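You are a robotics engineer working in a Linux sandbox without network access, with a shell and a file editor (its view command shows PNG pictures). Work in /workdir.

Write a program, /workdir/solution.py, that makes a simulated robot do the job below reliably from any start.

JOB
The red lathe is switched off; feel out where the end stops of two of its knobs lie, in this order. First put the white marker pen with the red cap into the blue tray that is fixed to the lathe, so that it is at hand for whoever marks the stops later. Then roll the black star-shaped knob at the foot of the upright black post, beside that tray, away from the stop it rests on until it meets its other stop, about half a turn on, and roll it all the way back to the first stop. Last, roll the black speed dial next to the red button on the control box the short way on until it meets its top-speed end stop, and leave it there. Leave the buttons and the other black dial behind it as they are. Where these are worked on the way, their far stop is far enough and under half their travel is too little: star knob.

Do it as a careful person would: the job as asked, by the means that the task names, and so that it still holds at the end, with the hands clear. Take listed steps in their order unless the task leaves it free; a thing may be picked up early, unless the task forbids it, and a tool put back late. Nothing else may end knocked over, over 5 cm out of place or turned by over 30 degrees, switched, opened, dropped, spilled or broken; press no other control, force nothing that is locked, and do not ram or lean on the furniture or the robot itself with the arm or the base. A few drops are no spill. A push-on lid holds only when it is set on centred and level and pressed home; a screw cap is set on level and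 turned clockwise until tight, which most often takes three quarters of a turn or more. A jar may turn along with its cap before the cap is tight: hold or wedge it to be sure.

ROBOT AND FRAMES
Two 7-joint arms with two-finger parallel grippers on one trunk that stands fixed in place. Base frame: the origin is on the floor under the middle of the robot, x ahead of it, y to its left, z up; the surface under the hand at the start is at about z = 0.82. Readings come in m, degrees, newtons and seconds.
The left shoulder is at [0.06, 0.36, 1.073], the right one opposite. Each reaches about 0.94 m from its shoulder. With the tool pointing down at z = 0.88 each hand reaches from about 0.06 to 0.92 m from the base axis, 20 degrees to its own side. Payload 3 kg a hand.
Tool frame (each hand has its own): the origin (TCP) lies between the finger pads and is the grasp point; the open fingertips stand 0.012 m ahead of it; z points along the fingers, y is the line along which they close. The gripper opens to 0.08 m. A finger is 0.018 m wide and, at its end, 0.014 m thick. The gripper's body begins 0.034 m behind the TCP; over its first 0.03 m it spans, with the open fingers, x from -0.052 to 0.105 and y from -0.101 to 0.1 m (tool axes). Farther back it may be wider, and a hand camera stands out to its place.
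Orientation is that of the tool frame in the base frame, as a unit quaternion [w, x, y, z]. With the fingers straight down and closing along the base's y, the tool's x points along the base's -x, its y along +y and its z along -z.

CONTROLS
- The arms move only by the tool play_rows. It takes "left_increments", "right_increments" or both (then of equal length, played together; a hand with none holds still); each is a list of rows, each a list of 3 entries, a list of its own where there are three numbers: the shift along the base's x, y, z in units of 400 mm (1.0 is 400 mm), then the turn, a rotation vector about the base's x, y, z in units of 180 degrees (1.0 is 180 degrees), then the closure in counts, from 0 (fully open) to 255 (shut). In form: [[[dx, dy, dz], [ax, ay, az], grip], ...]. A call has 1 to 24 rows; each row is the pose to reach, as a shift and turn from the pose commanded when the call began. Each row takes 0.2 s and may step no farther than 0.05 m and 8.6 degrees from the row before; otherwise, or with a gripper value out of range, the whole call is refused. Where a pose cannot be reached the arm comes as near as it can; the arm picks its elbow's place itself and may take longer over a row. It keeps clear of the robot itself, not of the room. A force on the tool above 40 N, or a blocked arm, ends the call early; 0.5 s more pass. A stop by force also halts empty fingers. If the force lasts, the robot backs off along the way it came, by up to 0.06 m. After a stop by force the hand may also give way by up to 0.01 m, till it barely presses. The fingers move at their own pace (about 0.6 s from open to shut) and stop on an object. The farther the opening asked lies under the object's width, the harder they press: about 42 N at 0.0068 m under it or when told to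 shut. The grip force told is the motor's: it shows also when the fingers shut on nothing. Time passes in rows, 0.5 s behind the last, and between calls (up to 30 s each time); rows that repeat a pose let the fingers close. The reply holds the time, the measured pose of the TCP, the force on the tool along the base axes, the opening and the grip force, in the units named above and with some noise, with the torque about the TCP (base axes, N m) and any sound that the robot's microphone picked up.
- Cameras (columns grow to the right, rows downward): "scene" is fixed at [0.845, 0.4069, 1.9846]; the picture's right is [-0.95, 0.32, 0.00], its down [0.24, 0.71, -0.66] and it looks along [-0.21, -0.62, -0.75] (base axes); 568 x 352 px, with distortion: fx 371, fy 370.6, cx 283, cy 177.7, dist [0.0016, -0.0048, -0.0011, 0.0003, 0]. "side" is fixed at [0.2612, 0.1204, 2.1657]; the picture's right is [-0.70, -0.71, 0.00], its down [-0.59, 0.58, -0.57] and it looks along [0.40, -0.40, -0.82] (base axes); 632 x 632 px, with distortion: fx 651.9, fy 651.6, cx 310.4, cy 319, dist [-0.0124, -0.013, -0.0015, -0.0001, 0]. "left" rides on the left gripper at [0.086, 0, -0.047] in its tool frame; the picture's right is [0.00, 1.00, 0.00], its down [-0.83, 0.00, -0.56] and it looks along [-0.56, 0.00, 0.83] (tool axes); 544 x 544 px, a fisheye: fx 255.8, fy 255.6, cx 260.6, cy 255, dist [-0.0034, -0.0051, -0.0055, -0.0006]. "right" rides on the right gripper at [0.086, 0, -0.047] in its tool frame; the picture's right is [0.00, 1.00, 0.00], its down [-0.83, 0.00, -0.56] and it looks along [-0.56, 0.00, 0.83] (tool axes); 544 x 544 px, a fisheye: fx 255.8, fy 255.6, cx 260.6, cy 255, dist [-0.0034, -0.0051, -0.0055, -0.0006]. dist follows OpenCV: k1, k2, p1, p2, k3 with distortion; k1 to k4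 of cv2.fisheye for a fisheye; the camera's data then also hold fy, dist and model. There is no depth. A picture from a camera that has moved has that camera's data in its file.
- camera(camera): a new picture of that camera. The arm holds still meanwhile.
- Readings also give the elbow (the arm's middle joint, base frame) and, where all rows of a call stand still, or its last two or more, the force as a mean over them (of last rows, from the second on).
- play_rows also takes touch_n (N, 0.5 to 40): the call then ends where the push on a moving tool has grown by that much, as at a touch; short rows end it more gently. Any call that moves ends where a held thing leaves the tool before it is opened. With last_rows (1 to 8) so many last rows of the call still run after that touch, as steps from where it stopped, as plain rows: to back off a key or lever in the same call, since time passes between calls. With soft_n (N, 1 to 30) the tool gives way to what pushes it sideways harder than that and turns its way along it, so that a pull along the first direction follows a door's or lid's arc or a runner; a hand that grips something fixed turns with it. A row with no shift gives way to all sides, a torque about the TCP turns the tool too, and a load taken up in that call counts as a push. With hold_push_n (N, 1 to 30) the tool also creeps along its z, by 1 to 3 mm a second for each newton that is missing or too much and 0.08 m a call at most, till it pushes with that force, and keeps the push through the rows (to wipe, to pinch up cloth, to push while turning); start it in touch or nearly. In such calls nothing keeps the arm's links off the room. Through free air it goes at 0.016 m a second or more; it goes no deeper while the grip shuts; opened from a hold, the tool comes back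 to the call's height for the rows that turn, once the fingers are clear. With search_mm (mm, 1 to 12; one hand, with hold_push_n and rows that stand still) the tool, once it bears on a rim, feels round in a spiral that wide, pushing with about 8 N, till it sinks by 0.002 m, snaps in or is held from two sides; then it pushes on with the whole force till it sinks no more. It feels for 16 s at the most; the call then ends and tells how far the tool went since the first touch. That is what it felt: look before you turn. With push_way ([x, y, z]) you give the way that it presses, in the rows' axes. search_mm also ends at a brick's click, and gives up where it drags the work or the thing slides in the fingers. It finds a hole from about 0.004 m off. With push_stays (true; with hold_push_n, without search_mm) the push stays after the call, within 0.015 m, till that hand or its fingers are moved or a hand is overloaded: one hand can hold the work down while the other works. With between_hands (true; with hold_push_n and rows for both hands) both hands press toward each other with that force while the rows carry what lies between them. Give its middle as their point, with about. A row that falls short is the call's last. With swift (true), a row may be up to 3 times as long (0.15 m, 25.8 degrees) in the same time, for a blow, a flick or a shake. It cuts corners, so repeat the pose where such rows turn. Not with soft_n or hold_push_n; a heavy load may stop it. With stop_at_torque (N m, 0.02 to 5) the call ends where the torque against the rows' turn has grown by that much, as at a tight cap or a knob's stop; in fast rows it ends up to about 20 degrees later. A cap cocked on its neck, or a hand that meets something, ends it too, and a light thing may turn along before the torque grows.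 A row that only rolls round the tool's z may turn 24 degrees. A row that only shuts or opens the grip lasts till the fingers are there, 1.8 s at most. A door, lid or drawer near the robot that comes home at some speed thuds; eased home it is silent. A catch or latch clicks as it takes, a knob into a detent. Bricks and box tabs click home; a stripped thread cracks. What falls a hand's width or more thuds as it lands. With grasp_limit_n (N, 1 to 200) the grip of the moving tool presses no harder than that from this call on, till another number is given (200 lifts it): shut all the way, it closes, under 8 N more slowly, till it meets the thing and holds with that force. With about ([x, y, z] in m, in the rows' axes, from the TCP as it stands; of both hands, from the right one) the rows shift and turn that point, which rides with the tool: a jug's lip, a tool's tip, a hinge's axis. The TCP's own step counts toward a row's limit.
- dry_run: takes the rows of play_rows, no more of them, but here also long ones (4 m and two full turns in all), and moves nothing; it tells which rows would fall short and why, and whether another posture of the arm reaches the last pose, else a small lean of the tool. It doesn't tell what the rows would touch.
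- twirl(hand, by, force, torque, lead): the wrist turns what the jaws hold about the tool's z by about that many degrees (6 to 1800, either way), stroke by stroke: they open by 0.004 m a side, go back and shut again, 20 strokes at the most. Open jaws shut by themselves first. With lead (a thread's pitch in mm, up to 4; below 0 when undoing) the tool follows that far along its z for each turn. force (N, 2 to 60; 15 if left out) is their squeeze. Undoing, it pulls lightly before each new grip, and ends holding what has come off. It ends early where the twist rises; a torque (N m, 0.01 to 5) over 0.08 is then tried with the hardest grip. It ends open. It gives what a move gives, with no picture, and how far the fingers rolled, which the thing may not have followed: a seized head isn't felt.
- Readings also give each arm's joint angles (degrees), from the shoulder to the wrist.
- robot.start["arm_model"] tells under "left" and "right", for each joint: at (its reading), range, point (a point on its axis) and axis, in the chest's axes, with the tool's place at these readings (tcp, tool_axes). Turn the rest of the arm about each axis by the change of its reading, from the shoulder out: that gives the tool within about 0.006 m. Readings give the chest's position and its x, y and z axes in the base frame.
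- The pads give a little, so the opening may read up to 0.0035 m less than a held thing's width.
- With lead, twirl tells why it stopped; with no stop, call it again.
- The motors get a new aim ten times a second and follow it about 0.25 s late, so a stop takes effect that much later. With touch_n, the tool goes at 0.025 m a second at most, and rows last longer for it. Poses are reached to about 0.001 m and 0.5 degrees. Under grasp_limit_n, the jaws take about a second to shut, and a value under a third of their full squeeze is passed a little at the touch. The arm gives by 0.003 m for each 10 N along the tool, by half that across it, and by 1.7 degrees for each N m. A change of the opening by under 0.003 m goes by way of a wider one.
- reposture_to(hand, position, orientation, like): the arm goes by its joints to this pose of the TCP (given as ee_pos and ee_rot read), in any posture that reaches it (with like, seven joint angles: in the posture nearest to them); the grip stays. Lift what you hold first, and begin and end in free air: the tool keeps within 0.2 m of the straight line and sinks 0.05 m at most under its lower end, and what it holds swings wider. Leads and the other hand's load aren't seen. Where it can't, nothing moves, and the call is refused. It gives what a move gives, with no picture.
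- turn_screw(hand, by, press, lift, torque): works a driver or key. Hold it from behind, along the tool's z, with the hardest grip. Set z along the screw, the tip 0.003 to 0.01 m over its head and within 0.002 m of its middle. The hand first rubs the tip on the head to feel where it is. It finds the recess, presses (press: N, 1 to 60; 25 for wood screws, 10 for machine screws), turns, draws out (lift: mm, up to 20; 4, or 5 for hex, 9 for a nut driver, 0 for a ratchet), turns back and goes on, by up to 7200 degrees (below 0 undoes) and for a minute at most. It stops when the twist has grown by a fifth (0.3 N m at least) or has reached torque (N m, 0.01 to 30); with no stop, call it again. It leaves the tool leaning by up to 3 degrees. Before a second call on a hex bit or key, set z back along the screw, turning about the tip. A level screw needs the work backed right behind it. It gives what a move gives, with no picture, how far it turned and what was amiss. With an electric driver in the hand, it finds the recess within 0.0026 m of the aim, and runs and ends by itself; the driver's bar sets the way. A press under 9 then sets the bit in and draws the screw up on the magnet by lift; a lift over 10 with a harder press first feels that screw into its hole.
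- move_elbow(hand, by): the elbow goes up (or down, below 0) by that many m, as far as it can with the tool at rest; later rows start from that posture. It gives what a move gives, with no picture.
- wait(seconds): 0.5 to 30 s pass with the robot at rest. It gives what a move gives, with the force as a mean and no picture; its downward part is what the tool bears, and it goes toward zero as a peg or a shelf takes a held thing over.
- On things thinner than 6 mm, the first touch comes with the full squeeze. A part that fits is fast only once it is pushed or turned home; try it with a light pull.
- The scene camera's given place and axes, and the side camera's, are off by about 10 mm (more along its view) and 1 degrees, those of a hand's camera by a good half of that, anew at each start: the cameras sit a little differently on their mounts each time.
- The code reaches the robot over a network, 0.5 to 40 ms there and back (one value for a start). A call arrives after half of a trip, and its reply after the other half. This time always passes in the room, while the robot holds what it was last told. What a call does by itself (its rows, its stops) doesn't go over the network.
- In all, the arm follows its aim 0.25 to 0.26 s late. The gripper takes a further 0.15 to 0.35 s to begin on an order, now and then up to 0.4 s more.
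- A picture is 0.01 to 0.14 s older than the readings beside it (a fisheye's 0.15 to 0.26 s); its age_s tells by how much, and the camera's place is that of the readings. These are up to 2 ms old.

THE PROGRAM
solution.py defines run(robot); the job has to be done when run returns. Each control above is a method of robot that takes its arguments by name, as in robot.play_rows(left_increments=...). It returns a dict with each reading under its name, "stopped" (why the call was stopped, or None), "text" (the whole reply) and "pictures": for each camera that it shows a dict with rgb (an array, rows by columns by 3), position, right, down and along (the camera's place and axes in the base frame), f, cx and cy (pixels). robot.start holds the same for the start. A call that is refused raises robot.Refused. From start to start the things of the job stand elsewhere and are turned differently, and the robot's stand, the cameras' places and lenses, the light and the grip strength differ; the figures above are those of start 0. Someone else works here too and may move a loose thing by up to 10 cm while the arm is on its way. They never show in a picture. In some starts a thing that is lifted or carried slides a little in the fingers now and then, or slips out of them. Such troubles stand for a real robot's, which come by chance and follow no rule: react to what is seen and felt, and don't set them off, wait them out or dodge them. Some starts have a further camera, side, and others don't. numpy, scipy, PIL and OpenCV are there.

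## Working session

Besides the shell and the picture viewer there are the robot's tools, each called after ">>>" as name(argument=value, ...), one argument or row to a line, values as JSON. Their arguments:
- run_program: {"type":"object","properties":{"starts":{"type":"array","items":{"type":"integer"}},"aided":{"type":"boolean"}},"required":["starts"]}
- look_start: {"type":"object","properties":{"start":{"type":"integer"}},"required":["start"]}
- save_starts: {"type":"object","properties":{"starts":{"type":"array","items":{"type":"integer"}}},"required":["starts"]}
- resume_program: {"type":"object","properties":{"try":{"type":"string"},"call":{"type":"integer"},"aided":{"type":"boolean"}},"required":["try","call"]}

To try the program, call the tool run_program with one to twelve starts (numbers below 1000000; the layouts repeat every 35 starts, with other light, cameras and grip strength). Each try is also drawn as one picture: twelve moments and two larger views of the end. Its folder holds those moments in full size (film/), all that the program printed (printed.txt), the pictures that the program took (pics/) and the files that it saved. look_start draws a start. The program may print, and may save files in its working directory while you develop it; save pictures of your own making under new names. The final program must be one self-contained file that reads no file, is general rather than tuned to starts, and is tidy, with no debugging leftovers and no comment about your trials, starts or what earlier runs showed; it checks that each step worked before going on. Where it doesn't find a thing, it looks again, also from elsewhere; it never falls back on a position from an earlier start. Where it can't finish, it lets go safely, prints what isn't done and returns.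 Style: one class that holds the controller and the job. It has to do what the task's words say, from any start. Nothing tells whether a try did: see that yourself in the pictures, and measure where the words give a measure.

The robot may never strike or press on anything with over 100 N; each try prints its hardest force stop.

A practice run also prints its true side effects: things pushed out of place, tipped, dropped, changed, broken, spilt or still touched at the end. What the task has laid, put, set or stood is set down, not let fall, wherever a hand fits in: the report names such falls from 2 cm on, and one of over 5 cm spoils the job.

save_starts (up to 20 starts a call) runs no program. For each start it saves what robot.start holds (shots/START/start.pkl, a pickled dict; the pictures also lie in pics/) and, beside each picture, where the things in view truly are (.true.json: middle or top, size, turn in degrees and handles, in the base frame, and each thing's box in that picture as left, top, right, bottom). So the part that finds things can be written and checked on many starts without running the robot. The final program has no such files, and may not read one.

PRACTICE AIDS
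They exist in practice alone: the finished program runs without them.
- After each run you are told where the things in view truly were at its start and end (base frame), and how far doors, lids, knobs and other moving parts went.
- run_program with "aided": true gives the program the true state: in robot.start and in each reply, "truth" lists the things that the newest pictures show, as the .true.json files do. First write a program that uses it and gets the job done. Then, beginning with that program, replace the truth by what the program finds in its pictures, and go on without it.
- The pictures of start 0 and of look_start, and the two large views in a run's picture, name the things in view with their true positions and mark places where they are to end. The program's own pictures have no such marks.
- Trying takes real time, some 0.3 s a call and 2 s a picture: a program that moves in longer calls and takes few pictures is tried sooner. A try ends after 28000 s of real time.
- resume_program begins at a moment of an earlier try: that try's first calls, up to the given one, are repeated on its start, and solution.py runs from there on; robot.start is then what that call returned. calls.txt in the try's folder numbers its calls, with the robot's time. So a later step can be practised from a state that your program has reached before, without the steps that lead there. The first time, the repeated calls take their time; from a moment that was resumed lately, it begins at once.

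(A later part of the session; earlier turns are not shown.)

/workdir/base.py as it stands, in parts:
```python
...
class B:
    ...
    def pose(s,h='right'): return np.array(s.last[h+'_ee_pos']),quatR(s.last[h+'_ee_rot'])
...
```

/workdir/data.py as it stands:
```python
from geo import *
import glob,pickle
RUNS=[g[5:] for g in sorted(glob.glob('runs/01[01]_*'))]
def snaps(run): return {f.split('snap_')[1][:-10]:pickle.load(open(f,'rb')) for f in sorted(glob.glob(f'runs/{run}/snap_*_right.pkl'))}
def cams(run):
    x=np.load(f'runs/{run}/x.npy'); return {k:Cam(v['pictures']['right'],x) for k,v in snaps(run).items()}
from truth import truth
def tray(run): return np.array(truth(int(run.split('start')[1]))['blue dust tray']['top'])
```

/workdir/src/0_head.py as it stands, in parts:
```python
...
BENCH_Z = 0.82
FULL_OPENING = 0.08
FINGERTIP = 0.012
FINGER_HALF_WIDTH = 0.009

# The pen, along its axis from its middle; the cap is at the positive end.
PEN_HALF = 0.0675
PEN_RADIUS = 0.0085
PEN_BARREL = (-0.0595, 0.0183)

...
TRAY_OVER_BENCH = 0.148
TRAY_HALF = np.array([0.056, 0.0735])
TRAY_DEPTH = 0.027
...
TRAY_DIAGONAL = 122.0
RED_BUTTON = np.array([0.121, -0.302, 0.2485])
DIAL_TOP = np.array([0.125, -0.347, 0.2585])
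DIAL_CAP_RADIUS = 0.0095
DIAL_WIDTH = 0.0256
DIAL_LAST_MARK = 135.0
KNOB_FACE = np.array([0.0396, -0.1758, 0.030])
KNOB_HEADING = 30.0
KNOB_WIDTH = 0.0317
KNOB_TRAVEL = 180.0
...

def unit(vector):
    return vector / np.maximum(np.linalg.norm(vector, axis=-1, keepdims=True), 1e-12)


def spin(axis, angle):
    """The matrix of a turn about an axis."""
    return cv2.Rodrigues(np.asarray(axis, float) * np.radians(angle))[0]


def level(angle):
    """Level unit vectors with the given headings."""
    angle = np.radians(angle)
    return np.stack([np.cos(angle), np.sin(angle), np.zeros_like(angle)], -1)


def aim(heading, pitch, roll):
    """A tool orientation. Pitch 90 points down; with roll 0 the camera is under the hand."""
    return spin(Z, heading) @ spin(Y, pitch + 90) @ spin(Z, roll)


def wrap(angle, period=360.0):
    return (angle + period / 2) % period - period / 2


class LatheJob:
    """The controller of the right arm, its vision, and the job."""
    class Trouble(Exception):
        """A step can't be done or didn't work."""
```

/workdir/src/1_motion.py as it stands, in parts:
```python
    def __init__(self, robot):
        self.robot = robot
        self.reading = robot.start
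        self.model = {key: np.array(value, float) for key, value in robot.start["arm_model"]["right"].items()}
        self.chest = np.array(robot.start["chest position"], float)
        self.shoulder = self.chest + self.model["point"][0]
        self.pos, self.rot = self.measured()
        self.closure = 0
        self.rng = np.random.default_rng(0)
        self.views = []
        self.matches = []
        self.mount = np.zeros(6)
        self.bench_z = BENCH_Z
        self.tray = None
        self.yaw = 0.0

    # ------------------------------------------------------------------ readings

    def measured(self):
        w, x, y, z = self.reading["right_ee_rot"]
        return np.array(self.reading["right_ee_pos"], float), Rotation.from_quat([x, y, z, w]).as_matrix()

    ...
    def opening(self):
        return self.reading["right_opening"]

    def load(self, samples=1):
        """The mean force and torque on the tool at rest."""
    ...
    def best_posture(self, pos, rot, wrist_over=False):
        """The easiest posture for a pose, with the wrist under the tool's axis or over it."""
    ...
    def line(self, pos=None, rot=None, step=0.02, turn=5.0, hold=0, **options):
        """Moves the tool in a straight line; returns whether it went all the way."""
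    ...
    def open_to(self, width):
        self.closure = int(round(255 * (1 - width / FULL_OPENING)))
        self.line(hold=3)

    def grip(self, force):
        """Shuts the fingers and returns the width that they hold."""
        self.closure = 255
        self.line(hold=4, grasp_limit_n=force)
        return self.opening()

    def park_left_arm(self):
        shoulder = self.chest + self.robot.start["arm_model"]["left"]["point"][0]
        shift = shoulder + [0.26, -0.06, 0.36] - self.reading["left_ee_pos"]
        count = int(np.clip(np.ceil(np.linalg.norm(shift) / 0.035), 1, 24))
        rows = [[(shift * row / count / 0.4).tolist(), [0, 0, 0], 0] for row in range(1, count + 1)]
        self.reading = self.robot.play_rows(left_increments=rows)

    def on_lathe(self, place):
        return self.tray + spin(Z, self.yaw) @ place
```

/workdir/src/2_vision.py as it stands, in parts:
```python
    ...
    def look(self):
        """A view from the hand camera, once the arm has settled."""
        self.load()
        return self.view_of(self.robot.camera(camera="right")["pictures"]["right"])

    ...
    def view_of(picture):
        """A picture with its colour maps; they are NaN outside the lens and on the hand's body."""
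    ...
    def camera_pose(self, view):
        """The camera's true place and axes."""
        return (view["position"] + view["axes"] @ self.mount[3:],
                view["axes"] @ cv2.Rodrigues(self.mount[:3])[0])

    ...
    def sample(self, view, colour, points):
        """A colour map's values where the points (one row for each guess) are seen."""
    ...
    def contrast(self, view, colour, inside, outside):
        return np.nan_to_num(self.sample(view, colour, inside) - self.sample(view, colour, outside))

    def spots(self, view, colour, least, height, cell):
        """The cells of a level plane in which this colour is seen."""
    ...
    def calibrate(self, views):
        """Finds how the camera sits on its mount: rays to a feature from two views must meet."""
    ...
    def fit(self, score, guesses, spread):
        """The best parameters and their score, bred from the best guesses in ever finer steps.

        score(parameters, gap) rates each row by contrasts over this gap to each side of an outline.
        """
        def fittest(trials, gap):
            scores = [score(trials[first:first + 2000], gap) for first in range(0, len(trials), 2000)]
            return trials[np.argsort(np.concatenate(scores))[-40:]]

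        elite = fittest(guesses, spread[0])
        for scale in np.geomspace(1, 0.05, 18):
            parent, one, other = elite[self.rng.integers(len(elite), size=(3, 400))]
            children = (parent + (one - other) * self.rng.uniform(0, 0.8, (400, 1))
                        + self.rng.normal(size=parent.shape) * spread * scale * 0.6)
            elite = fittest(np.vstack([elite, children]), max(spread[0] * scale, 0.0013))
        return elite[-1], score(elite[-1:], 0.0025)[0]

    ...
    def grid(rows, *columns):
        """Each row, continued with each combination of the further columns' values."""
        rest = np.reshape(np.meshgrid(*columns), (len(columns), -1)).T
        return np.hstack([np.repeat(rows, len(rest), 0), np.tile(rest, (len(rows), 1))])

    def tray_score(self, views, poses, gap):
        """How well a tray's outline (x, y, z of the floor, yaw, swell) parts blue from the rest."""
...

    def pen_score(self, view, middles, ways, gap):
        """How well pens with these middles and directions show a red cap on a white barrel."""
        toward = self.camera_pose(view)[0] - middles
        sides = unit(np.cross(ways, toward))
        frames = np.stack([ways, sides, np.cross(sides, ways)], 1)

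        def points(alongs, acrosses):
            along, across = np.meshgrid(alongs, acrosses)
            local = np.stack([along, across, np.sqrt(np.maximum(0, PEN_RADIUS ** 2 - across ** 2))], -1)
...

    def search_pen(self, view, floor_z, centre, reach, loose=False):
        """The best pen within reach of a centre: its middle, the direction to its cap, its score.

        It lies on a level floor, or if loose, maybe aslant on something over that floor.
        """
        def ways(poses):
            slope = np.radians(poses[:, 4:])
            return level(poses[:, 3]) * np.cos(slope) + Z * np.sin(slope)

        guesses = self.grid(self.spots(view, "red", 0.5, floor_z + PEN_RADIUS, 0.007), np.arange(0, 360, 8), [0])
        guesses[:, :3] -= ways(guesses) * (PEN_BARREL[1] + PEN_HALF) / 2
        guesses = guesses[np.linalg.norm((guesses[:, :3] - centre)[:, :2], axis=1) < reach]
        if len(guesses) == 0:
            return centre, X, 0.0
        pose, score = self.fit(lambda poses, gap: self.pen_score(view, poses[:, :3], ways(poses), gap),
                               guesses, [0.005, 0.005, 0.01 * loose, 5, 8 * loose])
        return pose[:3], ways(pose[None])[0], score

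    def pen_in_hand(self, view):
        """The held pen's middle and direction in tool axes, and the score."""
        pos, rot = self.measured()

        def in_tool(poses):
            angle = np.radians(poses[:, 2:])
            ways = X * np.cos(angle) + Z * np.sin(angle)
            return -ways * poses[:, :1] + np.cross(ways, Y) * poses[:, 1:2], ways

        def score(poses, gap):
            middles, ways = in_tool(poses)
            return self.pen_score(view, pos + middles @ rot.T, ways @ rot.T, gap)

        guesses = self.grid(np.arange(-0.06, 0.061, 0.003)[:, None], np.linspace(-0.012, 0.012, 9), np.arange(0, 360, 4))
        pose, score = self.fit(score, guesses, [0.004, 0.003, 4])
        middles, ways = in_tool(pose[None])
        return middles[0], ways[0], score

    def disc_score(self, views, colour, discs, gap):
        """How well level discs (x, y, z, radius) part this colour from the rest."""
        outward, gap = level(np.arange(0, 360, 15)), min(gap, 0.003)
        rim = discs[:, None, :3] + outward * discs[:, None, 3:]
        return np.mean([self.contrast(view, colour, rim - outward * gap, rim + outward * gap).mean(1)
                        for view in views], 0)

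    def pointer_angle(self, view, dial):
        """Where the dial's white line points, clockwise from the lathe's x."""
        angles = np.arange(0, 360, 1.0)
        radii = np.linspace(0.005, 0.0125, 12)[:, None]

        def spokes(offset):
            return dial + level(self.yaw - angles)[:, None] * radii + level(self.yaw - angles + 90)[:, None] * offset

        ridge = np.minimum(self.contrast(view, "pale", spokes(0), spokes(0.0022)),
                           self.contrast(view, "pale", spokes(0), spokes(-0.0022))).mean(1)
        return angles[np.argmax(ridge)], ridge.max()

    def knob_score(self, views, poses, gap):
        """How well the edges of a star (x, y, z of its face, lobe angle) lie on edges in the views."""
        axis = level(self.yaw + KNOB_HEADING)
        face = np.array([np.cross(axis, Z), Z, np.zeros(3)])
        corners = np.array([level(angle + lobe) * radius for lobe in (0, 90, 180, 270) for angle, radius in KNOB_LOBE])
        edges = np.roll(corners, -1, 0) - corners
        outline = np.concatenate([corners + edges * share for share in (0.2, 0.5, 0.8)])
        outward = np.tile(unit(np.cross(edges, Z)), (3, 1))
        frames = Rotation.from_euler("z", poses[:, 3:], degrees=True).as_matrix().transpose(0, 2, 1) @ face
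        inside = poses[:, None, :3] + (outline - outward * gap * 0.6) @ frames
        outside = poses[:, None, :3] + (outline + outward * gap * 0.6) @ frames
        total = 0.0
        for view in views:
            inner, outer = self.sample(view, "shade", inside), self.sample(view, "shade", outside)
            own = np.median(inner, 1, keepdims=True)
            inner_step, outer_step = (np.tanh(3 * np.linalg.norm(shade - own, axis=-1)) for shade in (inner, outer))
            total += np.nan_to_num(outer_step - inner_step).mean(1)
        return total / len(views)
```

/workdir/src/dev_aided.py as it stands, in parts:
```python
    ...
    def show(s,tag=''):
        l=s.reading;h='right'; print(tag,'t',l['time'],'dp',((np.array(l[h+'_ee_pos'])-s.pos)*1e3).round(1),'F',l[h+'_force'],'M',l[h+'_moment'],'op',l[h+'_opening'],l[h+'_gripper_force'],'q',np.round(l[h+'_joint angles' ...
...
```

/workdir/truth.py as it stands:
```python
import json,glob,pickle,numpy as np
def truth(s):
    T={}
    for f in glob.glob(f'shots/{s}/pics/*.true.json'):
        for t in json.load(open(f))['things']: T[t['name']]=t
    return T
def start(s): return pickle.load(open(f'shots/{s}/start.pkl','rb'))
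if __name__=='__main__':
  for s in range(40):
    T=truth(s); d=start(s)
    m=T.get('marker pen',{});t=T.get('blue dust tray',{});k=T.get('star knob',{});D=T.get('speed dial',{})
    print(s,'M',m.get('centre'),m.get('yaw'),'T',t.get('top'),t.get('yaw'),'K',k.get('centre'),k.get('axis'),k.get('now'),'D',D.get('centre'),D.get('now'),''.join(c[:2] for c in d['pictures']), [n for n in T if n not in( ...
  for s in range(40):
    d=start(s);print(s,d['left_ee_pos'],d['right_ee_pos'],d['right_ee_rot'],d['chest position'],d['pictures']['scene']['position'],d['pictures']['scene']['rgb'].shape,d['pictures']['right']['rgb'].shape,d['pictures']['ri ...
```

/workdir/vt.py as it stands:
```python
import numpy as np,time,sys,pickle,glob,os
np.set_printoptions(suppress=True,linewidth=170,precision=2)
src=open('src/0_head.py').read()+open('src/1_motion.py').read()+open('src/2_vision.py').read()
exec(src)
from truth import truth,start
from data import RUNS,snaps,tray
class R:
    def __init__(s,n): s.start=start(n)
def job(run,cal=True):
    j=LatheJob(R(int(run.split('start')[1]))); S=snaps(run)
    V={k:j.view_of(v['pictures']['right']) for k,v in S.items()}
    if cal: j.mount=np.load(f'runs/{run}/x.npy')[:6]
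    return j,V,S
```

```bash
cd /workdir && python3 - <<'E'
s=open('src/0_head.py').read()
s=s.replace('PEN_RADIUS = 0.0085\nPEN_BARREL = (-0.0595, 0.0183)','PEN_RADIUS = 0.0084\nPEN_CAP_RADIUS = 0.009\nPEN_BARREL = (-0.0598, 0.0202)')
s=s.replace('DIAL_TOP = np.array([0.125, -0.347, 0.2585])\nDIAL_CAP_RADIUS = 0.0095','DIAL_TOP = np.array([0.125, -0.347, 0.2573])\nDIAL_CAP_RADIUS = 0.010')
s=s.replace('KNOB_FACE = np.array([0.0396, -0.1758, 0.030])','KNOB_FACE = np.array([0.041, -0.176, 0.030])')
open('src/0_head.py','w').write(s)
s=open('src/2_vision.py').read()
a=s.index('    def pen_score'); b=s.index('    def search_pen')
s=s[:a]+'''    def pen_cues(self, view, middles, ways, gap):
        """Contrasts that pens with these middles and directions to the cap would show.

        They are, in this order: both sides of the white barrel, the red cap's sides, its seam with
        the barrel, the red plug's seam, and the two ends.
        """
        toward = self.camera_pose(view)[0] - middles
        sides = unit(np.cross(ways, toward))
        frames = np.stack([ways, sides, np.cross(sides, ways)], 1)

        def points(alongs, acrosses, radius):
            along, across = np.meshgrid(alongs, acrosses)
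            local = np.stack([along, across, np.sqrt(np.maximum(0, radius ** 2 - across ** 2))], -1)
            return (middles[:, None] + local.reshape(-1, 3) @ frames).reshape(-1, *local.shape)

        def flanks(colour, alongs, radius):
            inside, outside = (points(alongs, np.array([-half, half]), radius) for half in (radius - gap, radius + gap))
            return np.clip(self.contrast(view, colour, inside, outside), -1, 1).mean(2)

        def seam(along, step):
            inside, outside = (points([place], np.linspace(-0.005, 0.005, 4), PEN_RADIUS)
                               for place in (along + step, along - step))
            return self.contrast(view, "red", inside, outside).mean((1, 2))

        def tip(sign):
            face_seen = np.sign((toward * ways).sum(1, keepdims=True) * sign - PEN_HALF)
            edge = middles + ways * sign * PEN_HALF - frames[:, 2] * face_seen * 0.9 * PEN_RADIUS
            beyond = unit(ways * sign - frames[:, 2] * face_seen) * gap
            return self.contrast(view, "red", (edge - beyond)[:, None], (edge + beyond)[:, None])[:, 0]

        plug, collar = PEN_BARREL
        barrel = flanks("pale", np.linspace(plug + 0.004, collar - 0.006, 9), PEN_RADIUS)
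        cap = flanks("red", np.linspace(collar + 0.004, PEN_HALF - 0.008, 5), PEN_CAP_RADIUS)
        return np.column_stack([barrel, cap.mean(1), seam(collar, gap), seam(plug, -gap), (tip(1) + tip(-1)) / 2])

'''+s[b:]
def rep(a,b):
    global s
    assert s.count(a)==1,(s.count(a),a)
    s=s.replace(a,b)
rep('''        guesses = self.grid(self.spots(view, "red"''','''        def score(poses, gap):
            cues = self.pen_cues(view, poses[:, :3], ways(poses), gap)
            return (2 * cues.mean(1) + cues[:, :4].min(1)) / 3

        guesses = self.grid(self.spots(view, "red"''')
rep('''        pose, score = self.fit(lambda poses, gap: self.pen_score(view, poses[:, :3], ways(poses), gap),
                               guesses, [0.005, 0.005, 0.01 * loose, 5, 8 * loose])
        return pose[:3], ways(pose[None])[0], score
''','''        pose, merit = self.fit(score, guesses, [0.005, 0.005, 0.01 * loose, 5, 8 * loose])
        return pose[:3], ways(pose[None])[0], merit
''')
rep('''self.pen_score(view, pos + middles @ rot.T, ways @ rot.T, gap)''','''self.pen_cues(view, pos + middles @ rot.T, ways @ rot.T, gap).mean(1)''')
rep('''        pose, score = self.fit(score, guesses, [0.004, 0.003, 4])
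        middles, ways = in_tool(pose[None])
        return middles[0], ways[0], score
''','''        pose, merit = self.fit(score, guesses, [0.004, 0.003, 4])
        middles, ways = in_tool(pose[None])
        return middles[0], ways[0], merit
''')
open('src/2_vision.py','w').write(s)
E
cat > t.py <<'E'
from vt import *
def pen(S,k): 
    p=[t for t in S[k]['truth'] if t['name']=='marker pen']; return (np.array(p[0]['centre']),p[0]['yaw']) if p else (np.zeros(3),0)
def hd(w): return np.degrees(np.arctan2(w[1],w[0]))
f=lambda x:' '.join(f'{v:4.1f}' for v in np.ravel(x))
for run in RUNS[int(sys.argv[1])::2]:
    j,V,S=job(run); T=tray(run)
    print(run[4:],end=' ')
    for k in ('s7','h00','n0','r'):
        c,y=pen(S,k)
        m,w,sc=j.search_pen(V[k],0.82 if k[0]!='r' else T[2],np.array([0.4,-0.15,0]) if k[0]!='r' else T,0.5 if k[0]!='r' else 0.1)
        m2,w2,sc2=j.search_pen(V[k],0.82 if k[0]!='r' else T[2],m,0.05,True)
        print(k,f((m-c)[:2]*1e3),f(wrap(hd(w)-y)),f'{sc:.2f} (',f((m2-c)[2]*1e3),f(np.degrees(w2[2])),f'{sc2:.2f})',end=' | ')
    print('\n  none',[round(float(j.search_pen(V[k],0.82,np.array([0.4,-0.15,0]),0.6)[2]),2) for k in 's0 s5 s6 d0'.split()],end=' ')
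    for k in ('g0','c0'):
        if k in V:
            pc=V[k]; rot=pc['axes']@np.array([[0,1,0],[-0.83,0,-0.56],[-0.56,0,0.83]]); rot=Rotation.from_matrix(rot).as_matrix(); pos=pc['position']-rot@[0.086,0,-0.047]
            j.measured=lambda:(pos,rot)
            m,w,sc=j.pen_in_hand(pc); print(k,f(m*1e3),f(np.degrees(np.arctan2(w[2],w[0]))),f'{sc:.2f}','true',f(rot.T@(pen(S,k)[0]-pos)*1e3),end=' | ')
    d,sc=j.fit(lambda P,gap:j.disc_score([V['d0'],V['d1'],V['s4']],'pale',P,gap),j.grid((T+DIAL_TOP)[None]+[.004,.004,0],[DIAL_CAP_RADIUS]),[0.005]*3+[0.0005])
    print('dial',f((d[:3]-T-DIAL_TOP)*1e3),f(d[3]*1e3),f'{sc:.2f}',[j.pointer_angle(V[k],d[:3])[0].item() for k in 's4 d0 d1 d2 d3'.split()])
E
export OMP_NUM_THREADS=1; python3 t.py 0 > /tmp/a & python3 t.py 1 > /tmp/b; wait; cat /tmp/a /tmp/b
```

```text
start1 s7  0.3  1.3 -0.2 0.84 (  4.3  2.8 0.85) | h00  1.1  1.1  0.0 0.92 (  0.5 -1.3 0.92) | n0  1.6  0.8  0.0 0.92 (  0.2 -0.2 0.92) | r  3.0 -0.3  0.4 0.81 (  0.7  2.1 0.88) | 
  none [0.18, 0.24, 0.16, 0.26] g0 -0.6 -0.0  6.0 -178.3 0.80 true  0.5 -1.6  6.0 | c0 -0.6 -0.0  6.0 -178.4 0.75 true  0.6 -1.1  5.8 | dial -0.7 -0.4  0.5 10.1 1.26 [95.0, 93.0, 98.0, 134.0, 133.0]
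start3 s7  1.0  0.1  0.2 0.88 (  7.5  5.1 0.90) | h00  0.9 -0.2  0.2 0.96 (  0.4 -0.1 0.97) | n0  1.6  0.3  0.6 0.86 ( -3.9 -2.0 0.83) | r  1.3  0.0  0.7 0.89 ( -0.3 -0.1 0.87) | 
  none [0.17, 0.25, 0.22, 0.19] g0 -1.1  0.0  5.7  1.6 0.64 true  0.3  1.5  5.9 | c0 -1.2 -0.0  8.9 -0.0 0.71 true -0.3  1.5  8.5 | dial -0.4 -0.4 -0.1 10.2 1.22 [95.0, 94.0, 97.0, 136.0, 136.0]
start13 s7 -1.4 -1.2 -0.6 0.92 (  2.4 -0.1 0.92) | h00 -1.1 -0.9 -0.2 0.96 (  0.0 -0.2 0.96) | n0 -0.3 -1.8  0.0 0.67 ( -1.7 -1.4 0.71) | r -0.1 -1.2 -0.4 0.88 (  1.2 -1.2 0.95) | 
  none [0.2, 0.24, 0.23, 0.17] g0 17.2  0.0 -15.0 161.3 0.15 true -48.7 -34.8 82.3 | dial -0.9 -0.8  0.2 10.2 1.20 [96.0, 95.0, 99.0, 133.0, 134.0]
start26 s7  1.1  1.7 -0.9 0.86 (  6.3 -4.2 0.88) | h00  1.3  1.2 -0.5 0.91 (  0.5 -1.2 0.91) | n0  1.2  1.0 -0.8 0.86 (  0.1 -0.5 0.86) | r  1.7 -0.0 -0.0 0.96 ( -0.6  1.1 0.96) | 
  none [0.2, 0.22, 0.17, 0.2] g0 -0.7 -0.0  6.3 -179.7 0.62 true -0.1 -1.0  6.2 | c0  0.3 -0.0  5.7 179.8 0.75 true -0.9 -1.2  6.4 | dial -0.4 -0.1  0.3 10.1 1.31 [97.0, 161.0, 98.0, 133.0, 134.0]
start33 s7  1.5 -0.6 -0.5 0.90 ( -0.4  2.2 0.90) | h00  1.1 -0.5 -0.2 0.93 (  0.1  0.2 0.94) | n0  1.8 -0.1  0.2 0.85 ( -1.2 -0.8 0.85) | r  0.3 -1.2 -0.8 0.81 (  0.9 -0.9 0.93) | 
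  none [0.23, 0.21, 0.23, 0.19] g0 -0.7 -0.0  6.6 -0.4 0.73 true  0.6  2.0  7.1 | c0 -0.6 -0.0  6.3 -0.5 0.69 true  0.4  1.4  6.5 | dial  0.1 -0.5  0.1 10.2 1.29 [96.0, 95.0, 98.0, 132.0, 136.0]
start12 s7 -0.2 -1.0  0.2 0.89 ( 19.4  7.6 0.88) | h00 -0.6 -0.8  0.1 0.97 (  0.8  1.0 0.97) | n0 -0.6 -1.3  0.3 0.96 (  4.1  2.0 0.88) | r  0.6 -1.3 -0.2 0.90 (  0.9 -1.0 0.94) | 
  none [0.2, 0.25, 0.23, 0.21] g0 -0.3 -0.0  6.6 -2.4 0.67 true  0.1  1.2  5.7 | c0 -0.6 -0.0  5.4 -2.0 0.64 true  0.5  1.5  4.4 | dial -0.4 -0.6  0.2 10.2 1.21 [97.0, 93.0, 98.0, 135.0, 135.0]
start5 s7  0.1  0.1 -0.2 0.87 (  2.5 -1.8 0.87) | h00  0.0 -0.4  0.0 0.97 (  1.0  1.6 0.97) | n0  0.5 -0.4  0.2 0.93 ( -5.3 -1.9 0.76) | r  1.1 -0.7  0.9 0.79 ( -2.0  0.1 0.79) | 
  none [0.21, 0.25, 0.18, 0.2] g0 -0.7 -0.0  7.6 -0.3 0.68 true  1.2  1.6  6.5 | c0 -0.4 -0.0  9.2 -0.4 0.67 true  0.8  1.2  8.3 | dial -0.5  0.0 -0.1 10.1 1.27 [95.0, 95.0, 99.0, 135.0, 134.0]
start20 s7 -0.3  1.6 -0.4 0.62 ( -2.4 14.8 0.68) | h00 -0.0  1.6 -0.2 0.93 (  0.8 -0.3 0.96) | n0  0.6  2.1 -0.7 0.94 (  0.2  0.4 0.94) | r  3.2 -1.1  0.3 0.87 ( -0.1  1.9 0.91) | 
  none [0.23, 0.23, 0.16, 0.24] g0  0.1  0.0  6.5 -179.8 0.75 true  0.9 -1.2  6.5 | c0 -0.2 -0.0  8.7 -179.2 0.77 true  0.6 -1.1  8.2 | dial  0.2  0.2 -0.2 10.1 1.27 [97.0, 96.0, 99.0, 135.0, 134.0]
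start28 s7 -1.7  1.3 -0.6 0.83 (  7.2 -3.1 0.85) | h00 -1.4  0.9 -0.8 0.93 (  1.0 -0.1 0.95) | n0 -1.2  1.3 -0.8 0.91 (  0.4  0.3 0.93) | r  2.3  0.9  0.8 0.55 ( -1.3  3.4 0.65) | 
  none [0.18, 0.21, 0.2, 0.17] g0  0.3  0.0  5.0 -179.5 0.59 true  0.3 -1.8  5.4 | c0  0.3  0.0  4.8 -179.8 0.66 true  0.2 -0.6  5.1 | dial -0.1 -0.3 -0.3 10.3 1.15 [94.0, 95.0, 97.0, 133.0, 136.0]
start9 s7  1.2 -1.0  0.0 0.87 (  1.9 -0.7 0.86) | h00  1.0 -0.9  0.3 0.94 ( -1.2 -0.4 0.93) | n0  1.5 -0.4  0.3 0.89 ( -5.1 -2.2 0.77) | r  0.6 -1.9  0.0 0.71 (  1.0 -1.0 0.87) | 
  none [0.21, 0.25, 0.22, 0.18] g0  0.8  0.0  5.9 -0.9 0.62 true  1.4  0.9  5.7 | c0  3.3  0.0  4.1 -3.1 0.66 true  2.1  1.2  5.2 | dial  0.1 -0.1 -0.6 10.1 1.16 [94.0, 95.0, 99.0, 134.0, 134.0]
```

```bash
cd /workdir && grep ^turn runs/011_start13/printed.txt | cut -c1-100; python3 - <<'E'
s=open('src/2_vision.py').read()
def rep(a,b):
    global s
    assert s.count(a)==1,(s.count(a),a)
    s=s.replace(a,b)
rep('np.geomspace(1, 0.05, 18)','np.geomspace(1, 0.04, 25)')
a=s.index('    def pointer_angle'); b=s.index('    def knob_score')
s=s[:a]+'''    def pointer_angle(self, views, dial):
        """Where the dial's white line points, clockwise from the lathe's x."""
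        angles = np.arange(360.0)
        spokes = dial + level(self.yaw - angles)[:, None] * np.linspace(0.005, 0.0125, 12)[:, None]
        beside = level(self.yaw - angles + 90)[:, None] * 0.0022
        ridge = sum(np.minimum(self.contrast(view, "pale", spokes, spokes + beside),
                               self.contrast(view, "pale", spokes, spokes - beside)).mean(1) for view in views)
        return angles[np.argmax(ridge)]

'''+s[b:]
open('src/2_vision.py','w').write(s)
E
cat > src/3_job.py <<'E'

    # ------------------------------------------------------------------ the lathe

    def lathe_aim(self, heading, pitch, roll):
        return aim(self.yaw + heading, pitch, roll)

    def inspect(self, origin, stations):
        """Views from stations (offset from the origin, aim) that are given in the lathe's axes."""
        views = []
        for offset, angles in stations:
            self.travel(origin + spin(Z, self.yaw) @ offset, self.lathe_aim(*angles))
            views.append(self.look())
        return views

    def fit_tray(self, views, guesses, spread):
        pose, merit = self.fit(lambda poses, gap: self.tray_score(views, poses, gap), guesses, spread)
        self.tray, self.yaw = pose[:3], pose[3]
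        return merit

    def spot_tray(self, view):
        places = self.spots(view, "blue", 0.3, BENCH_Z + TRAY_OVER_BENCH + TRAY_DEPTH, 0.012) - Z * TRAY_DEPTH
        guesses = self.grid(places, np.arange(-30, 31, 10), [0])
        return len(places) > 0 and self.fit_tray([view], guesses, [0.008, 0.008, 0, 4, 0]) > 0.3

    def find_lathe(self):
        """Finds the tray from afar, then calibrates the camera on it and measures it from near by."""
        self.park_left_arm()
        view = self.view_of(self.robot.start["pictures"]["right"])
        for heading in (0, 25, -20, None):
            if self.spot_tray(view):
                views = self.inspect(self.tray, TRAY_STATIONS)
                self.calibrate(views)
                guess = np.array([[*self.tray, self.yaw, 0]])
                if self.fit_tray(views, guess, [0.012, 0.012, 0.012, 3, 0.001]) > 0.6:
                    self.bench_z = self.tray[2] - TRAY_OVER_BENCH
                    return
            if heading is not None:
                self.travel(np.array([0.55, -0.2, 1.35]), aim(heading, 85, 0))
                view = self.look()
        raise self.Trouble("the blue tray isn't to be seen")

    # ------------------------------------------------------------------ the pen

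    def see_pen(self, view, centre, reach):
        """The pen's middle and direction if this view shows it near the centre, else None."""
        found = []
        for floor_z, around, radius in ((self.bench_z, centre, reach), (self.tray[2], self.tray, 0.09)):
            if np.linalg.norm((around - centre)[:2]) < reach + radius:
                middle, way, merit = self.search_pen(view, floor_z, around, radius)
                found.append((merit + 0.08, middle, way))
                middle, way, merit = self.search_pen(view, floor_z, middle, 0.04, loose=True)
                found.append((merit, middle, way))
        merit, middle, way = max(found, key=lambda entry: entry[0])
        return (middle, way) if merit > 0.55 else None

    def find_pen(self):
        centre = np.array([0.45, -0.15, self.bench_z])
        for offset, angles in BENCH_STATIONS:
            self.travel(centre + offset, aim(*angles))
            pen = self.see_pen(self.look(), centre, 0.5)
            if pen:
                return pen
        pen = self.see_pen(self.inspect(self.tray, TRAY_STATIONS[-1:])[0], self.tray, 0.3)
        if pen:
            return pen
        raise self.Trouble("the pen isn't to be seen")

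    def lies_in_tray(self, middle, way):
        ends = (middle + np.outer([-1, 1], way) * PEN_HALF - self.tray) @ spin(Z, self.yaw)
        return bool(np.all(np.abs(ends[:, :2]) < TRAY_HALF) and np.all(np.abs(ends[:, 2] - 0.012) < 0.018))

    def holds_pen(self):
        return self.closure == 255 and abs(self.opening() - 2 * PEN_RADIUS) < 0.005

    @staticmethod
    def grasp_pose(middle, heading, lean):
        """The pose across a lying pen that keeps the fingertips just off what it lies on."""
        tips = FINGERTIP * np.cos(np.radians(lean)) + FINGER_HALF_WIDTH * np.sin(np.radians(abs(lean)))
        return middle + Z * (tips + 0.0025 - PEN_RADIUS), aim(heading, 90 + lean, 0)

    def pick_pen(self, middle, way):
        """Comes down on the pen, looking again on the way; returns whether it is then held."""
        for _ in range(4):
            options = [(heading_of(way) + turn, lean) for turn in (0, 180) for lean in (0, 10, 20)]
            heading, lean = min(options, key=lambda option: option[1] * 0.1
                                + self.best_posture(*self.grasp_pose(middle, *option))[1])
            self.travel(middle + Z * 0.10 + level(heading) * 0.04, aim(heading, 90 + lean, 0))
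            self.open_to(0.04)
            for tolerance, clearance in ((0.03, 0.035), (0.006, 0.0)):
                pen = self.see_pen(self.look(), middle, 0.15)
                if pen is None:
                    self.line(self.pos + Z * 0.06)
                    return False
                moved, turned = np.linalg.norm(pen[0] - middle), wrap(heading_of(pen[1]) - heading, 180)
                (middle, way), heading = pen, heading + turned
                if moved > tolerance or abs(turned) * np.pi / 180 * PEN_HALF > tolerance:
                    self.line(np.append(self.pos[:2], middle[2] + 0.10))
                    break
                pos, rot = self.grasp_pose(middle, heading, lean)
                if clearance:
                    self.line(pos + Z * clearance, rot)
                    continue
                if not self.line(pos, rot, step=0.01, touch_n=5):
                    self.line(self.pos + Z * 0.002)
                self.grip(30)
                self.line(self.pos + Z * 0.06)
                return self.holds_pen()
        return False

    def pose_to_lay(self, place, heading, tilt):
        """The pose that has the held pen level at a place, judged from how it sits in the fingers.

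        The hand tilts about the pen by the given angle. Also tells whether the hold is a good one.
        """
        middle, way, merit = self.pen_in_hand(self.look())
        if merit < 0.35 or not self.holds_pen():
            raise self.Trouble("the pen isn't in the fingers")
        slant = wrap(np.degrees(np.arctan2(way[2], way[0])), 180)
        rot = spin(level(heading), tilt) @ aim(heading, 90 + np.clip(slant, -10, 25), 0)
        return place - rot @ middle, rot, -12 < slant < 27 and abs(middle @ way) < 0.028

    def lay_pen(self, pos, rot):
        """Lowers the pen until it rests, lets go and lifts the hand."""
        self.line(np.append(pos[:2], max(self.pos[2], pos[2] + 0.03)), rot)
        self.line(pos + Z * 0.03)
        self.line(pos - Z * 0.004, step=0.004, touch_n=3)
        if self.pos[2] > pos[2] + 0.006:
            self.grip(4)
            self.line(pos, step=0.004, touch_n=5)
        self.open_to(0.028)
        self.line(self.pos + Z * 0.09)

    def carry_pen(self):
        """Takes the held pen to the tray and lays it across; returns whether that went through."""
        heading = self.yaw + TRAY_DIAGONAL + 180
        place = self.tray + Z * PEN_CAP_RADIUS
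        pos, rot, good = self.pose_to_lay(place, heading, 12)
        if good:
            self.travel(self.on_lathe(TRAY_APPROACH), rot)
            self.travel(pos + Z * 0.05, rot)
            pos, rot, good = self.pose_to_lay(place, heading, 12)
            if good:
                self.lay_pen(pos, rot)
                return True
        self.put_pen_back()
        return False

    def put_pen_back(self):
        """Lays the held pen down where it was picked up."""
        place, heading = self.pen_rest
        if self.pos[2] > place[2] + 0.12:
            self.travel(self.on_lathe(TRAY_APPROACH), self.rot)
        self.travel(place + Z * 0.10, aim(heading, 90, 0))
        self.lay_pen(*self.pose_to_lay(place, heading, 0)[:2])

    def stow_pen(self):
        pen = None
        for _ in range(6):
            pen = pen or self.find_pen()
            if self.lies_in_tray(*pen):
                return
            try:
                laid = self.pick_pen(*pen) and self.carry_pen()
            except self.Trouble:
                if self.holds_pen():
                    raise
                laid = False
            pen = self.see_pen(self.look(), self.tray, 0.1) if laid else None
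            self.open_to(FULL_OPENING)
        raise self.Trouble("the pen wouldn't stay in the fingers")

    # ------------------------------------------------------------------ the star knob

    def knob_aim(self, roll):
        return self.lathe_aim(KNOB_HEADING, 0, roll)

    def knob_views(self, face, distance, rolls):
        views = []
        for roll in rolls:
            self.line(face - level(self.yaw + KNOB_HEADING) * distance, self.knob_aim(roll), turn=8)
            views.append(self.look())
        return views

    def fit_knob(self, views, face, spread):
        """The middle of the star's face, the angle of a lobe over the level, and the score."""
        pose, merit = self.fit(lambda poses, gap: self.knob_score(views, poses, gap),
                               self.grid(face[None], np.arange(0, 90, 5)), [spread, spread, spread, 5])
        return pose[:3], pose[3], merit

    def find_knob(self):
        expected, views = self.on_lathe(KNOB_FACE), []
        for distance in (0.07, 0.05, 0.09):
            views += self.knob_views(expected, distance, (-270, -335, -200))
            self.calibrate(views[-3:])
            face, lobe, merit = self.fit_knob(views, expected, 0.002)
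            if merit > 0.35 and np.linalg.norm(face - expected) < 0.008:
                return face, lobe, views
        raise self.Trouble("the star knob isn't to be seen")

    def grip_knob(self, face, lobe):
        """Takes the star with a pad across each of two pairs of lobes."""
        axis = level(self.yaw + KNOB_HEADING)
        self.line(face - axis * 0.06, self.knob_aim(-158 - wrap(lobe - 23, 90)), turn=8)
        self.line(face - axis * 0.025)
        if not self.line(face + axis * 0.002, step=0.01, touch_n=6):
            raise self.Trouble("something is in the way of the star knob")
        if abs(self.grip(32) - KNOB_WIDTH) > 0.002:
            raise self.Trouble("the fingers don't sit between the star's lobes")
        self.ease()

    def ease(self):
        """Gives way to the force on the gripped knob; returns the torque about the tool's z."""
        force, torque = self.load()
        if np.linalg.norm(force) > 2.5:
            self.line(self.pos + np.clip(force, -10, 10) * ARM_GIVE)
        return torque @ self.rot[:, 2]

    def rolled_from(self, rot):
        """How far the hand has rolled anticlockwise since it had these axes."""
        return wrap(-heading_of(rot.T @ self.measured()[1][:, 0]) - 90) + 90

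    def roll_knob(self, angle, rate, torque):
        """Rolls clockwise by an angle; returns whether no stop was met."""
        free = self.line(rot=self.rot @ spin(Z, angle), turn=rate, stop_at_torque=torque)
        self.ease()
        return free

    def loosen_knob(self, start):
        """Rolls anticlockwise until the same stop is met twice running; returns the travel."""
        met = None
        for _ in range(20):
            rolled = self.rolled_from(start)
            if rolled > KNOB_TRAVEL + 20:
                break
            if rolled < 15:
                free = self.roll_knob(-20, 2, 1.3)
            elif rolled < KNOB_TRAVEL - 20:
                free = self.roll_knob(-min(50, KNOB_TRAVEL - 12 - rolled), 6, 0.7)
            else:
                free = self.roll_knob(-20, 1, 0.35)
            if not free and met is not None and abs(self.rolled_from(start) - met) < 2:
                return met
            met = None if free else self.rolled_from(start)
        raise self.Trouble("the star knob's far stop wasn't felt")

    def tighten_knob(self, start):
        """Rolls back to the first stop, where the torque soars or the lobes spread the fingers."""
        for _ in range(12):
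            rolled = self.rolled_from(start)
            if rolled < 9:
                break
            self.roll_knob(min(50, rolled - 6), 5, 1.2)
        seated = self.opening()
        for _ in range(16):
            free = self.line(rot=self.rot @ spin(Z, 1.2), turn=0.6, stop_at_torque=0.8)
            torque = np.abs(self.load(2)[1] @ self.rot[:, 2])
            if not free or torque > 1.1 or self.opening() > seated + 0.0014:
                return
        raise self.Trouble("the star knob's first stop wasn't felt")

    def work_knob(self):
        axis = level(self.yaw + KNOB_HEADING)
        face = self.on_lathe(KNOB_FACE)
        above = face - axis * 0.14 + Z * 0.12, self.lathe_aim(KNOB_HEADING, 5, -250)
        self.open_to(0.055)
        self.inspect(face - axis * 0.16, [((0, 0.05, 0.15), (20, 55, -60))])
        self.travel(*above, wrist_over=True)
        self.travel(face - axis * 0.10, self.knob_aim(-270), wrist_over=True)

        face, lobe, views = self.find_knob()
        at_rest = self.fit_knob(views[:1], face, 0.0005)[1]
        self.grip_knob(face, lobe)
        start = self.rot
        travel = self.loosen_knob(start)
        if travel < KNOB_TRAVEL - 25:
            raise self.Trouble(f"the star knob sticks after {travel:.0f} degrees")
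        for attempt in range(3):
            self.tighten_knob(start)
            self.open_to(0.055)
            self.line(face - axis * 0.07)
            short = wrap(self.fit_knob(self.knob_views(face, 0.07, [-270]), face, 0.0005)[1] - at_rest, 90)
            if abs(short) < 3:
                break
            if attempt == 2:
                raise self.Trouble(f"the star knob stands {short:.0f} degrees off its first stop")
            self.grip_knob(face, lobe + short)
        print(f"The star knob's stops lie {travel:.0f} degrees apart; it is back on the first.")

        self.line(face - axis * 0.10)
        self.travel(*above, wrist_over=True)
        self.travel(face - axis * 0.16 + Z * 0.25, self.lathe_aim(0, 42, -60))

    # ------------------------------------------------------------------ the speed dial

    def find_dial(self):
        """The middle of the silver cap that lies next to the red button, and the views of it."""
        expected, views = self.on_lathe(DIAL_TOP), []
        for shift in ([0, 0, 0], [-0.02, 0.03, 0.02], [-0.02, -0.02, 0.04]):
            views += self.inspect(expected + shift, DIAL_STATIONS)
            self.calibrate(views[-len(DIAL_STATIONS):])
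            places = expected + self.grid(np.linspace(-0.02, 0.02, 17)[:, None], np.linspace(-0.02, 0.02, 17), [0])
            cap, merit = self.fit(lambda discs, gap: self.disc_score(views, "pale", discs, gap),
                                  self.grid(places, [DIAL_CAP_RADIUS]), [0.004, 0.004, 0.004, 0.0004])
            button = cap[:3] + self.on_lathe(RED_BUTTON) - expected
            beside_red = np.nanmean([self.sample(view, "red", button[None, None]) for view in views]) > 0.5
            if merit > 0.6 and beside_red:
                return cap[:3], views
        raise self.Trouble("the speed dial isn't to be seen")

    def stroke_dial(self, dial):
        """One clockwise stroke with a new grip; returns the turn if it met the stop, else None."""
        first, last = self.lathe_aim(10, DIAL_PITCH, 0), self.lathe_aim(-10, DIAL_PITCH, 0)
        if not self.line(dial, first, step=0.005, turn=3, touch_n=5):
            raise self.Trouble("something is in the way of the speed dial")
        if abs(self.grip(25) - DIAL_WIDTH) > 0.003:
            raise self.Trouble("the fingers don't hold the speed dial")
        self.load()
        turned = None
        if not self.line(rot=last, turn=1.5, stop_at_torque=0.12):
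            turned = heading_of(first[:, 2]) - heading_of(self.rot[:, 2])
            self.grip(10)
            self.line(rot=spin(Z, -2.5) @ self.rot, turn=1)
        self.open_to(DIAL_WIDTH + 0.0075)
        return turned

    def work_dial(self):
        dial, views = self.find_dial()
        before = self.pointer_angle(views, dial)
        clear = dial + spin(Z, self.yaw) @ [-0.12, 0, 0.12]
        for _ in range(2):
            self.travel(clear, self.lathe_aim(0, DIAL_PITCH, -150))
            self.travel(clear, self.lathe_aim(0, DIAL_PITCH, 0))
            self.travel(dial + spin(Z, self.yaw) @ [-0.03, 0, 0.04], self.lathe_aim(10, DIAL_PITCH, 0))
            self.open_to(DIAL_WIDTH + 0.0075)
            self.line(dial + Z * 0.025)
            for _ in range(6):
                turned = self.stroke_dial(dial + Z * 0.0015)
                if turned is not None and turned < 4:
                    break
            self.line(dial + Z * 0.03)
            self.line(clear)
            self.open_to(FULL_OPENING)
            self.travel(clear, self.lathe_aim(0, DIAL_PITCH, -150))
            after = self.pointer_angle(self.inspect(dial, DIAL_STATIONS), dial)
            if abs(after - DIAL_LAST_MARK) < 8:
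                print(f"The speed dial met its top-speed stop after {after - before:.0f} degrees.")
                self.travel(self.on_lathe([-0.2, -0.2, 0.33]), self.lathe_aim(0, 45, -120))
                return
        raise self.Trouble("the speed dial's pointer isn't on the last mark")

    # ------------------------------------------------------------------ the job

    def let_go(self):
        """Sets down what is held, opens the fingers a little and draws the hand back."""
        try:
            if self.holds_pen():
                self.put_pen_back()
            else:
                self.open_to(min(self.opening() + 0.008, FULL_OPENING))
                self.line(self.pos - self.rot[:, 2] * 0.08)
        except (self.Trouble, self.robot.Refused) as trouble:
            print(f"The hand couldn't be drawn clear: {trouble}")

    def run(self):
        steps = [("finding the lathe", self.find_lathe), ("the pen into the tray", self.stow_pen),
                 ("the star knob there and back", self.work_knob), ("the speed dial to its stop", self.work_dial)]
        for index, (_, step) in enumerate(steps):
            try:
                step()
            except (self.Trouble, self.robot.Refused) as trouble:
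                self.let_go()
                print(f"Not done: {', '.join(name for name, _ in steps[index:])} ({trouble}).")
                return
        print("The job is done.")


def run(robot):
    LatheJob(robot).run()
E
python3 - <<'E'
s=open('src/0_head.py').read()
s=s.replace('''

def unit(vector):''','''
# Where the hand goes: offsets, and the heading, pitch and roll of the tool.
TRAY_STATIONS = (((-0.12, -0.12, 0.31), (0, 85, 0)), ((-0.18, -0.05, 0.19), (10, 80, 75)),
                 ((-0.16, -0.12, 0.19), (0, 70, -70)), ((-0.04, -0.02, 0.17), (15, 50, -150)),
                 ((-0.03, 0.03, 0.14), (20, 65, -80)))
BENCH_STATIONS = (((-0.03, 0, 0.35), (0, 90, 0)), ((0.13, 0, 0.28), (0, 90, 0)),
                  ((0, 0.13, 0.28), (35, 90, 0)), ((0.03, -0.15, 0.28), (-35, 90, 0)))
DIAL_STATIONS = (((-0.10, 0.02, 0.06), (-5, 30, -150)), ((-0.10, -0.01, 0.045), (-15, 30, -170)),
                 ((-0.05, 0, 0.06), (-10, 40, -150)))
TRAY_APPROACH = np.array([-0.20, -0.08, 0.075])
DIAL_PITCH = 42.0


def unit(vector):''',1)
s=s.replace('FINGER_HALF_WIDTH = 0.009\n','FINGER_HALF_WIDTH = 0.009\nARM_GIVE = 0.00015\n')
s=s.replace('''def aim(heading''','''def heading_of(vector):
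    return np.degrees(np.arctan2(vector[1], vector[0]))


def aim(heading''')
open('src/0_head.py','w').write(s)
s=open('src/1_motion.py').read()
s=s.replace('''        self.yaw = 0.0
''','''        self.yaw = 0.0
        self.pen_rest = None
''')
open('src/1_motion.py','w').write(s)
s=open('src/3_job.py').read()
s=s.replace('''                self.grip(30)
''','''                self.pen_rest = middle, heading
                self.grip(30)
''')
open('src/3_job.py','w').write(s)
E
cat > src/dev_tail.py <<'E'


import pickle as _pk, sys as _sys
np.set_printoptions(suppress=True, precision=4, linewidth=200)
_log = open('log.txt', 'w')
def _p(*a): print(*a, file=_log, flush=True)
class _Spy:
    def __init__(s, r): s.r = r; s.start = r.start; s.Refused = r.Refused; s.n = 0
    def __getattr__(s, name):
        def call(**k):
            who = [f.f_code.co_name for f in (_sys._getframe(i) for i in (2, 3))]
            s.n += 1; l = getattr(s.r, name)(**k)
            T = {t['name']: t for t in l.get('truth', [])}
            if name == 'camera':
                _pk.dump({a: b for a, b in l.items() if a != 'text'}, open(f'snap_{s.n:03d}_right.pkl', 'wb'))
                p = T.get('marker pen'); _p(s.n, 'camera', who, p and (p['centre'], p['yaw'], p['foot_top_z']))
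            else:
                _p(s.n, name[:4], who, l['time'], l['right_ee_pos'], 'F', l['right_force'], 'M', l['right_moment'], l['right_opening'], l['right_gripper_force'], 'ey', l['right_elbow'][1],
                   [T[n]['now'] for n in ('star knob', 'speed dial') if n in T], ('STOP ' + l['stopped']) if l['stopped'] else '', l.get('sound', '') or '')
            return l
        return call
def _trace(name):
    f = getattr(LatheJob, name)
    def g(s, *a, **k):
        try: r = f(s, *a, **k)
        except Exception as e: _p('  #', name, 'RAISED', repr(e)); raise
        _p('  #', name, r[:2] if name == 'find_knob' else r[0] if name == 'find_dial' else (r[0], r[2]) if name == 'pose_to_lay' else (r, s.tray, s.yaw) if name == 'fit_tray' else s.mount if name == 'calibrate' else r); return r
    setattr(LatheJob, name, g)
for _n in 'fit_tray calibrate search_pen see_pen pen_in_hand pick_pen carry_pen pose_to_lay put_pen_back lies_in_tray fit_knob find_knob loosen_knob tighten_knob find_dial stroke_dial pointer_angle'.split(): _trace(_n)
def run(robot):
    LatheJob(_Spy(robot)).run()
E
cat > build.sh <<'E'
cd /workdir; cat src/0_head.py src/1_motion.py src/2_vision.py src/3_job.py > solution.py
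[ "$1" = dev ] && cat src/dev_tail.py >> solution.py
python3 -m py_compile solution.py; wc -l solution.py
E
sh build.sh dev
```

```text
turn -10 -8.9 [176.9] tq 0.46 0.22 F [-0.4  0.   0. ] 0.0331 20.8 
turn -60 -59.8 [126.4] tq 0.17 0.02 F [-0.5  0.1 -0.2] 0.0331 20.7 
turn -165 -164.7 [18.5] tq 0.08 0.04 F [-0.2  0.6  0.2] 0.032 21.1 
turn -195 -181.9 [-0.0] tq 0.34 0.16 F [ 0.2 -0.4  0.2] 0.0319 20.6 stopped in row 20 (right hand): 
turn -90 -90.1 [91.5] tq -0.02 -0.02 F [ 2.3 -3.   0.1] 0.0319 21.0 
turn -12 -13.4 [168.5] tq -0.51 -0.32 F [-0.7  0.4  0.1] 0.0319 20.9 
turn -3.0 -4.7 [175.4] tq -0.55 -0.49 F [-0.1  0.   0.1] 0.0324 20.5 
turn -1.5 -3.3 [176.8] tq -0.78 -0.65 F [-0.2  0.5  0. ] 0.0324 20.7 
turn 0.0 -1.5 [178.4] tq -0.8 -0.52 F [-0.3  0.5 -0.1] 0.0325 21.1 
turn 1.5 -0.4 [179.0] tq -0.81 -0.61 F [0.6 2.7 1.7] 0.0322 20.9 
turn 3.0 1.4 [180.0] tq -0.83 -0.66 F [0.8 2.6 0.2] 0.0328 21.2 
turn 4.5 2.6 [180.0] tq -0.89 -0.9 F [-0.3  0.7 -0.1] 0.0329 21.0 
turn 6.0 4.4 [180.0] tq -0.72 -0.8 F [-0.4  0.2 -0. ] 0.0337 21.2 
turn 7.5 5.7 [180.0] tq -0.8 -0.79 F [0.6 2.4 0.1] 0.034 20.8 
turn 9.0 7.2 [180.0] tq -0.82 -0.79 F [-3.7  2.8  0.1] 0.0345 20.2 
920 solution.py
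```

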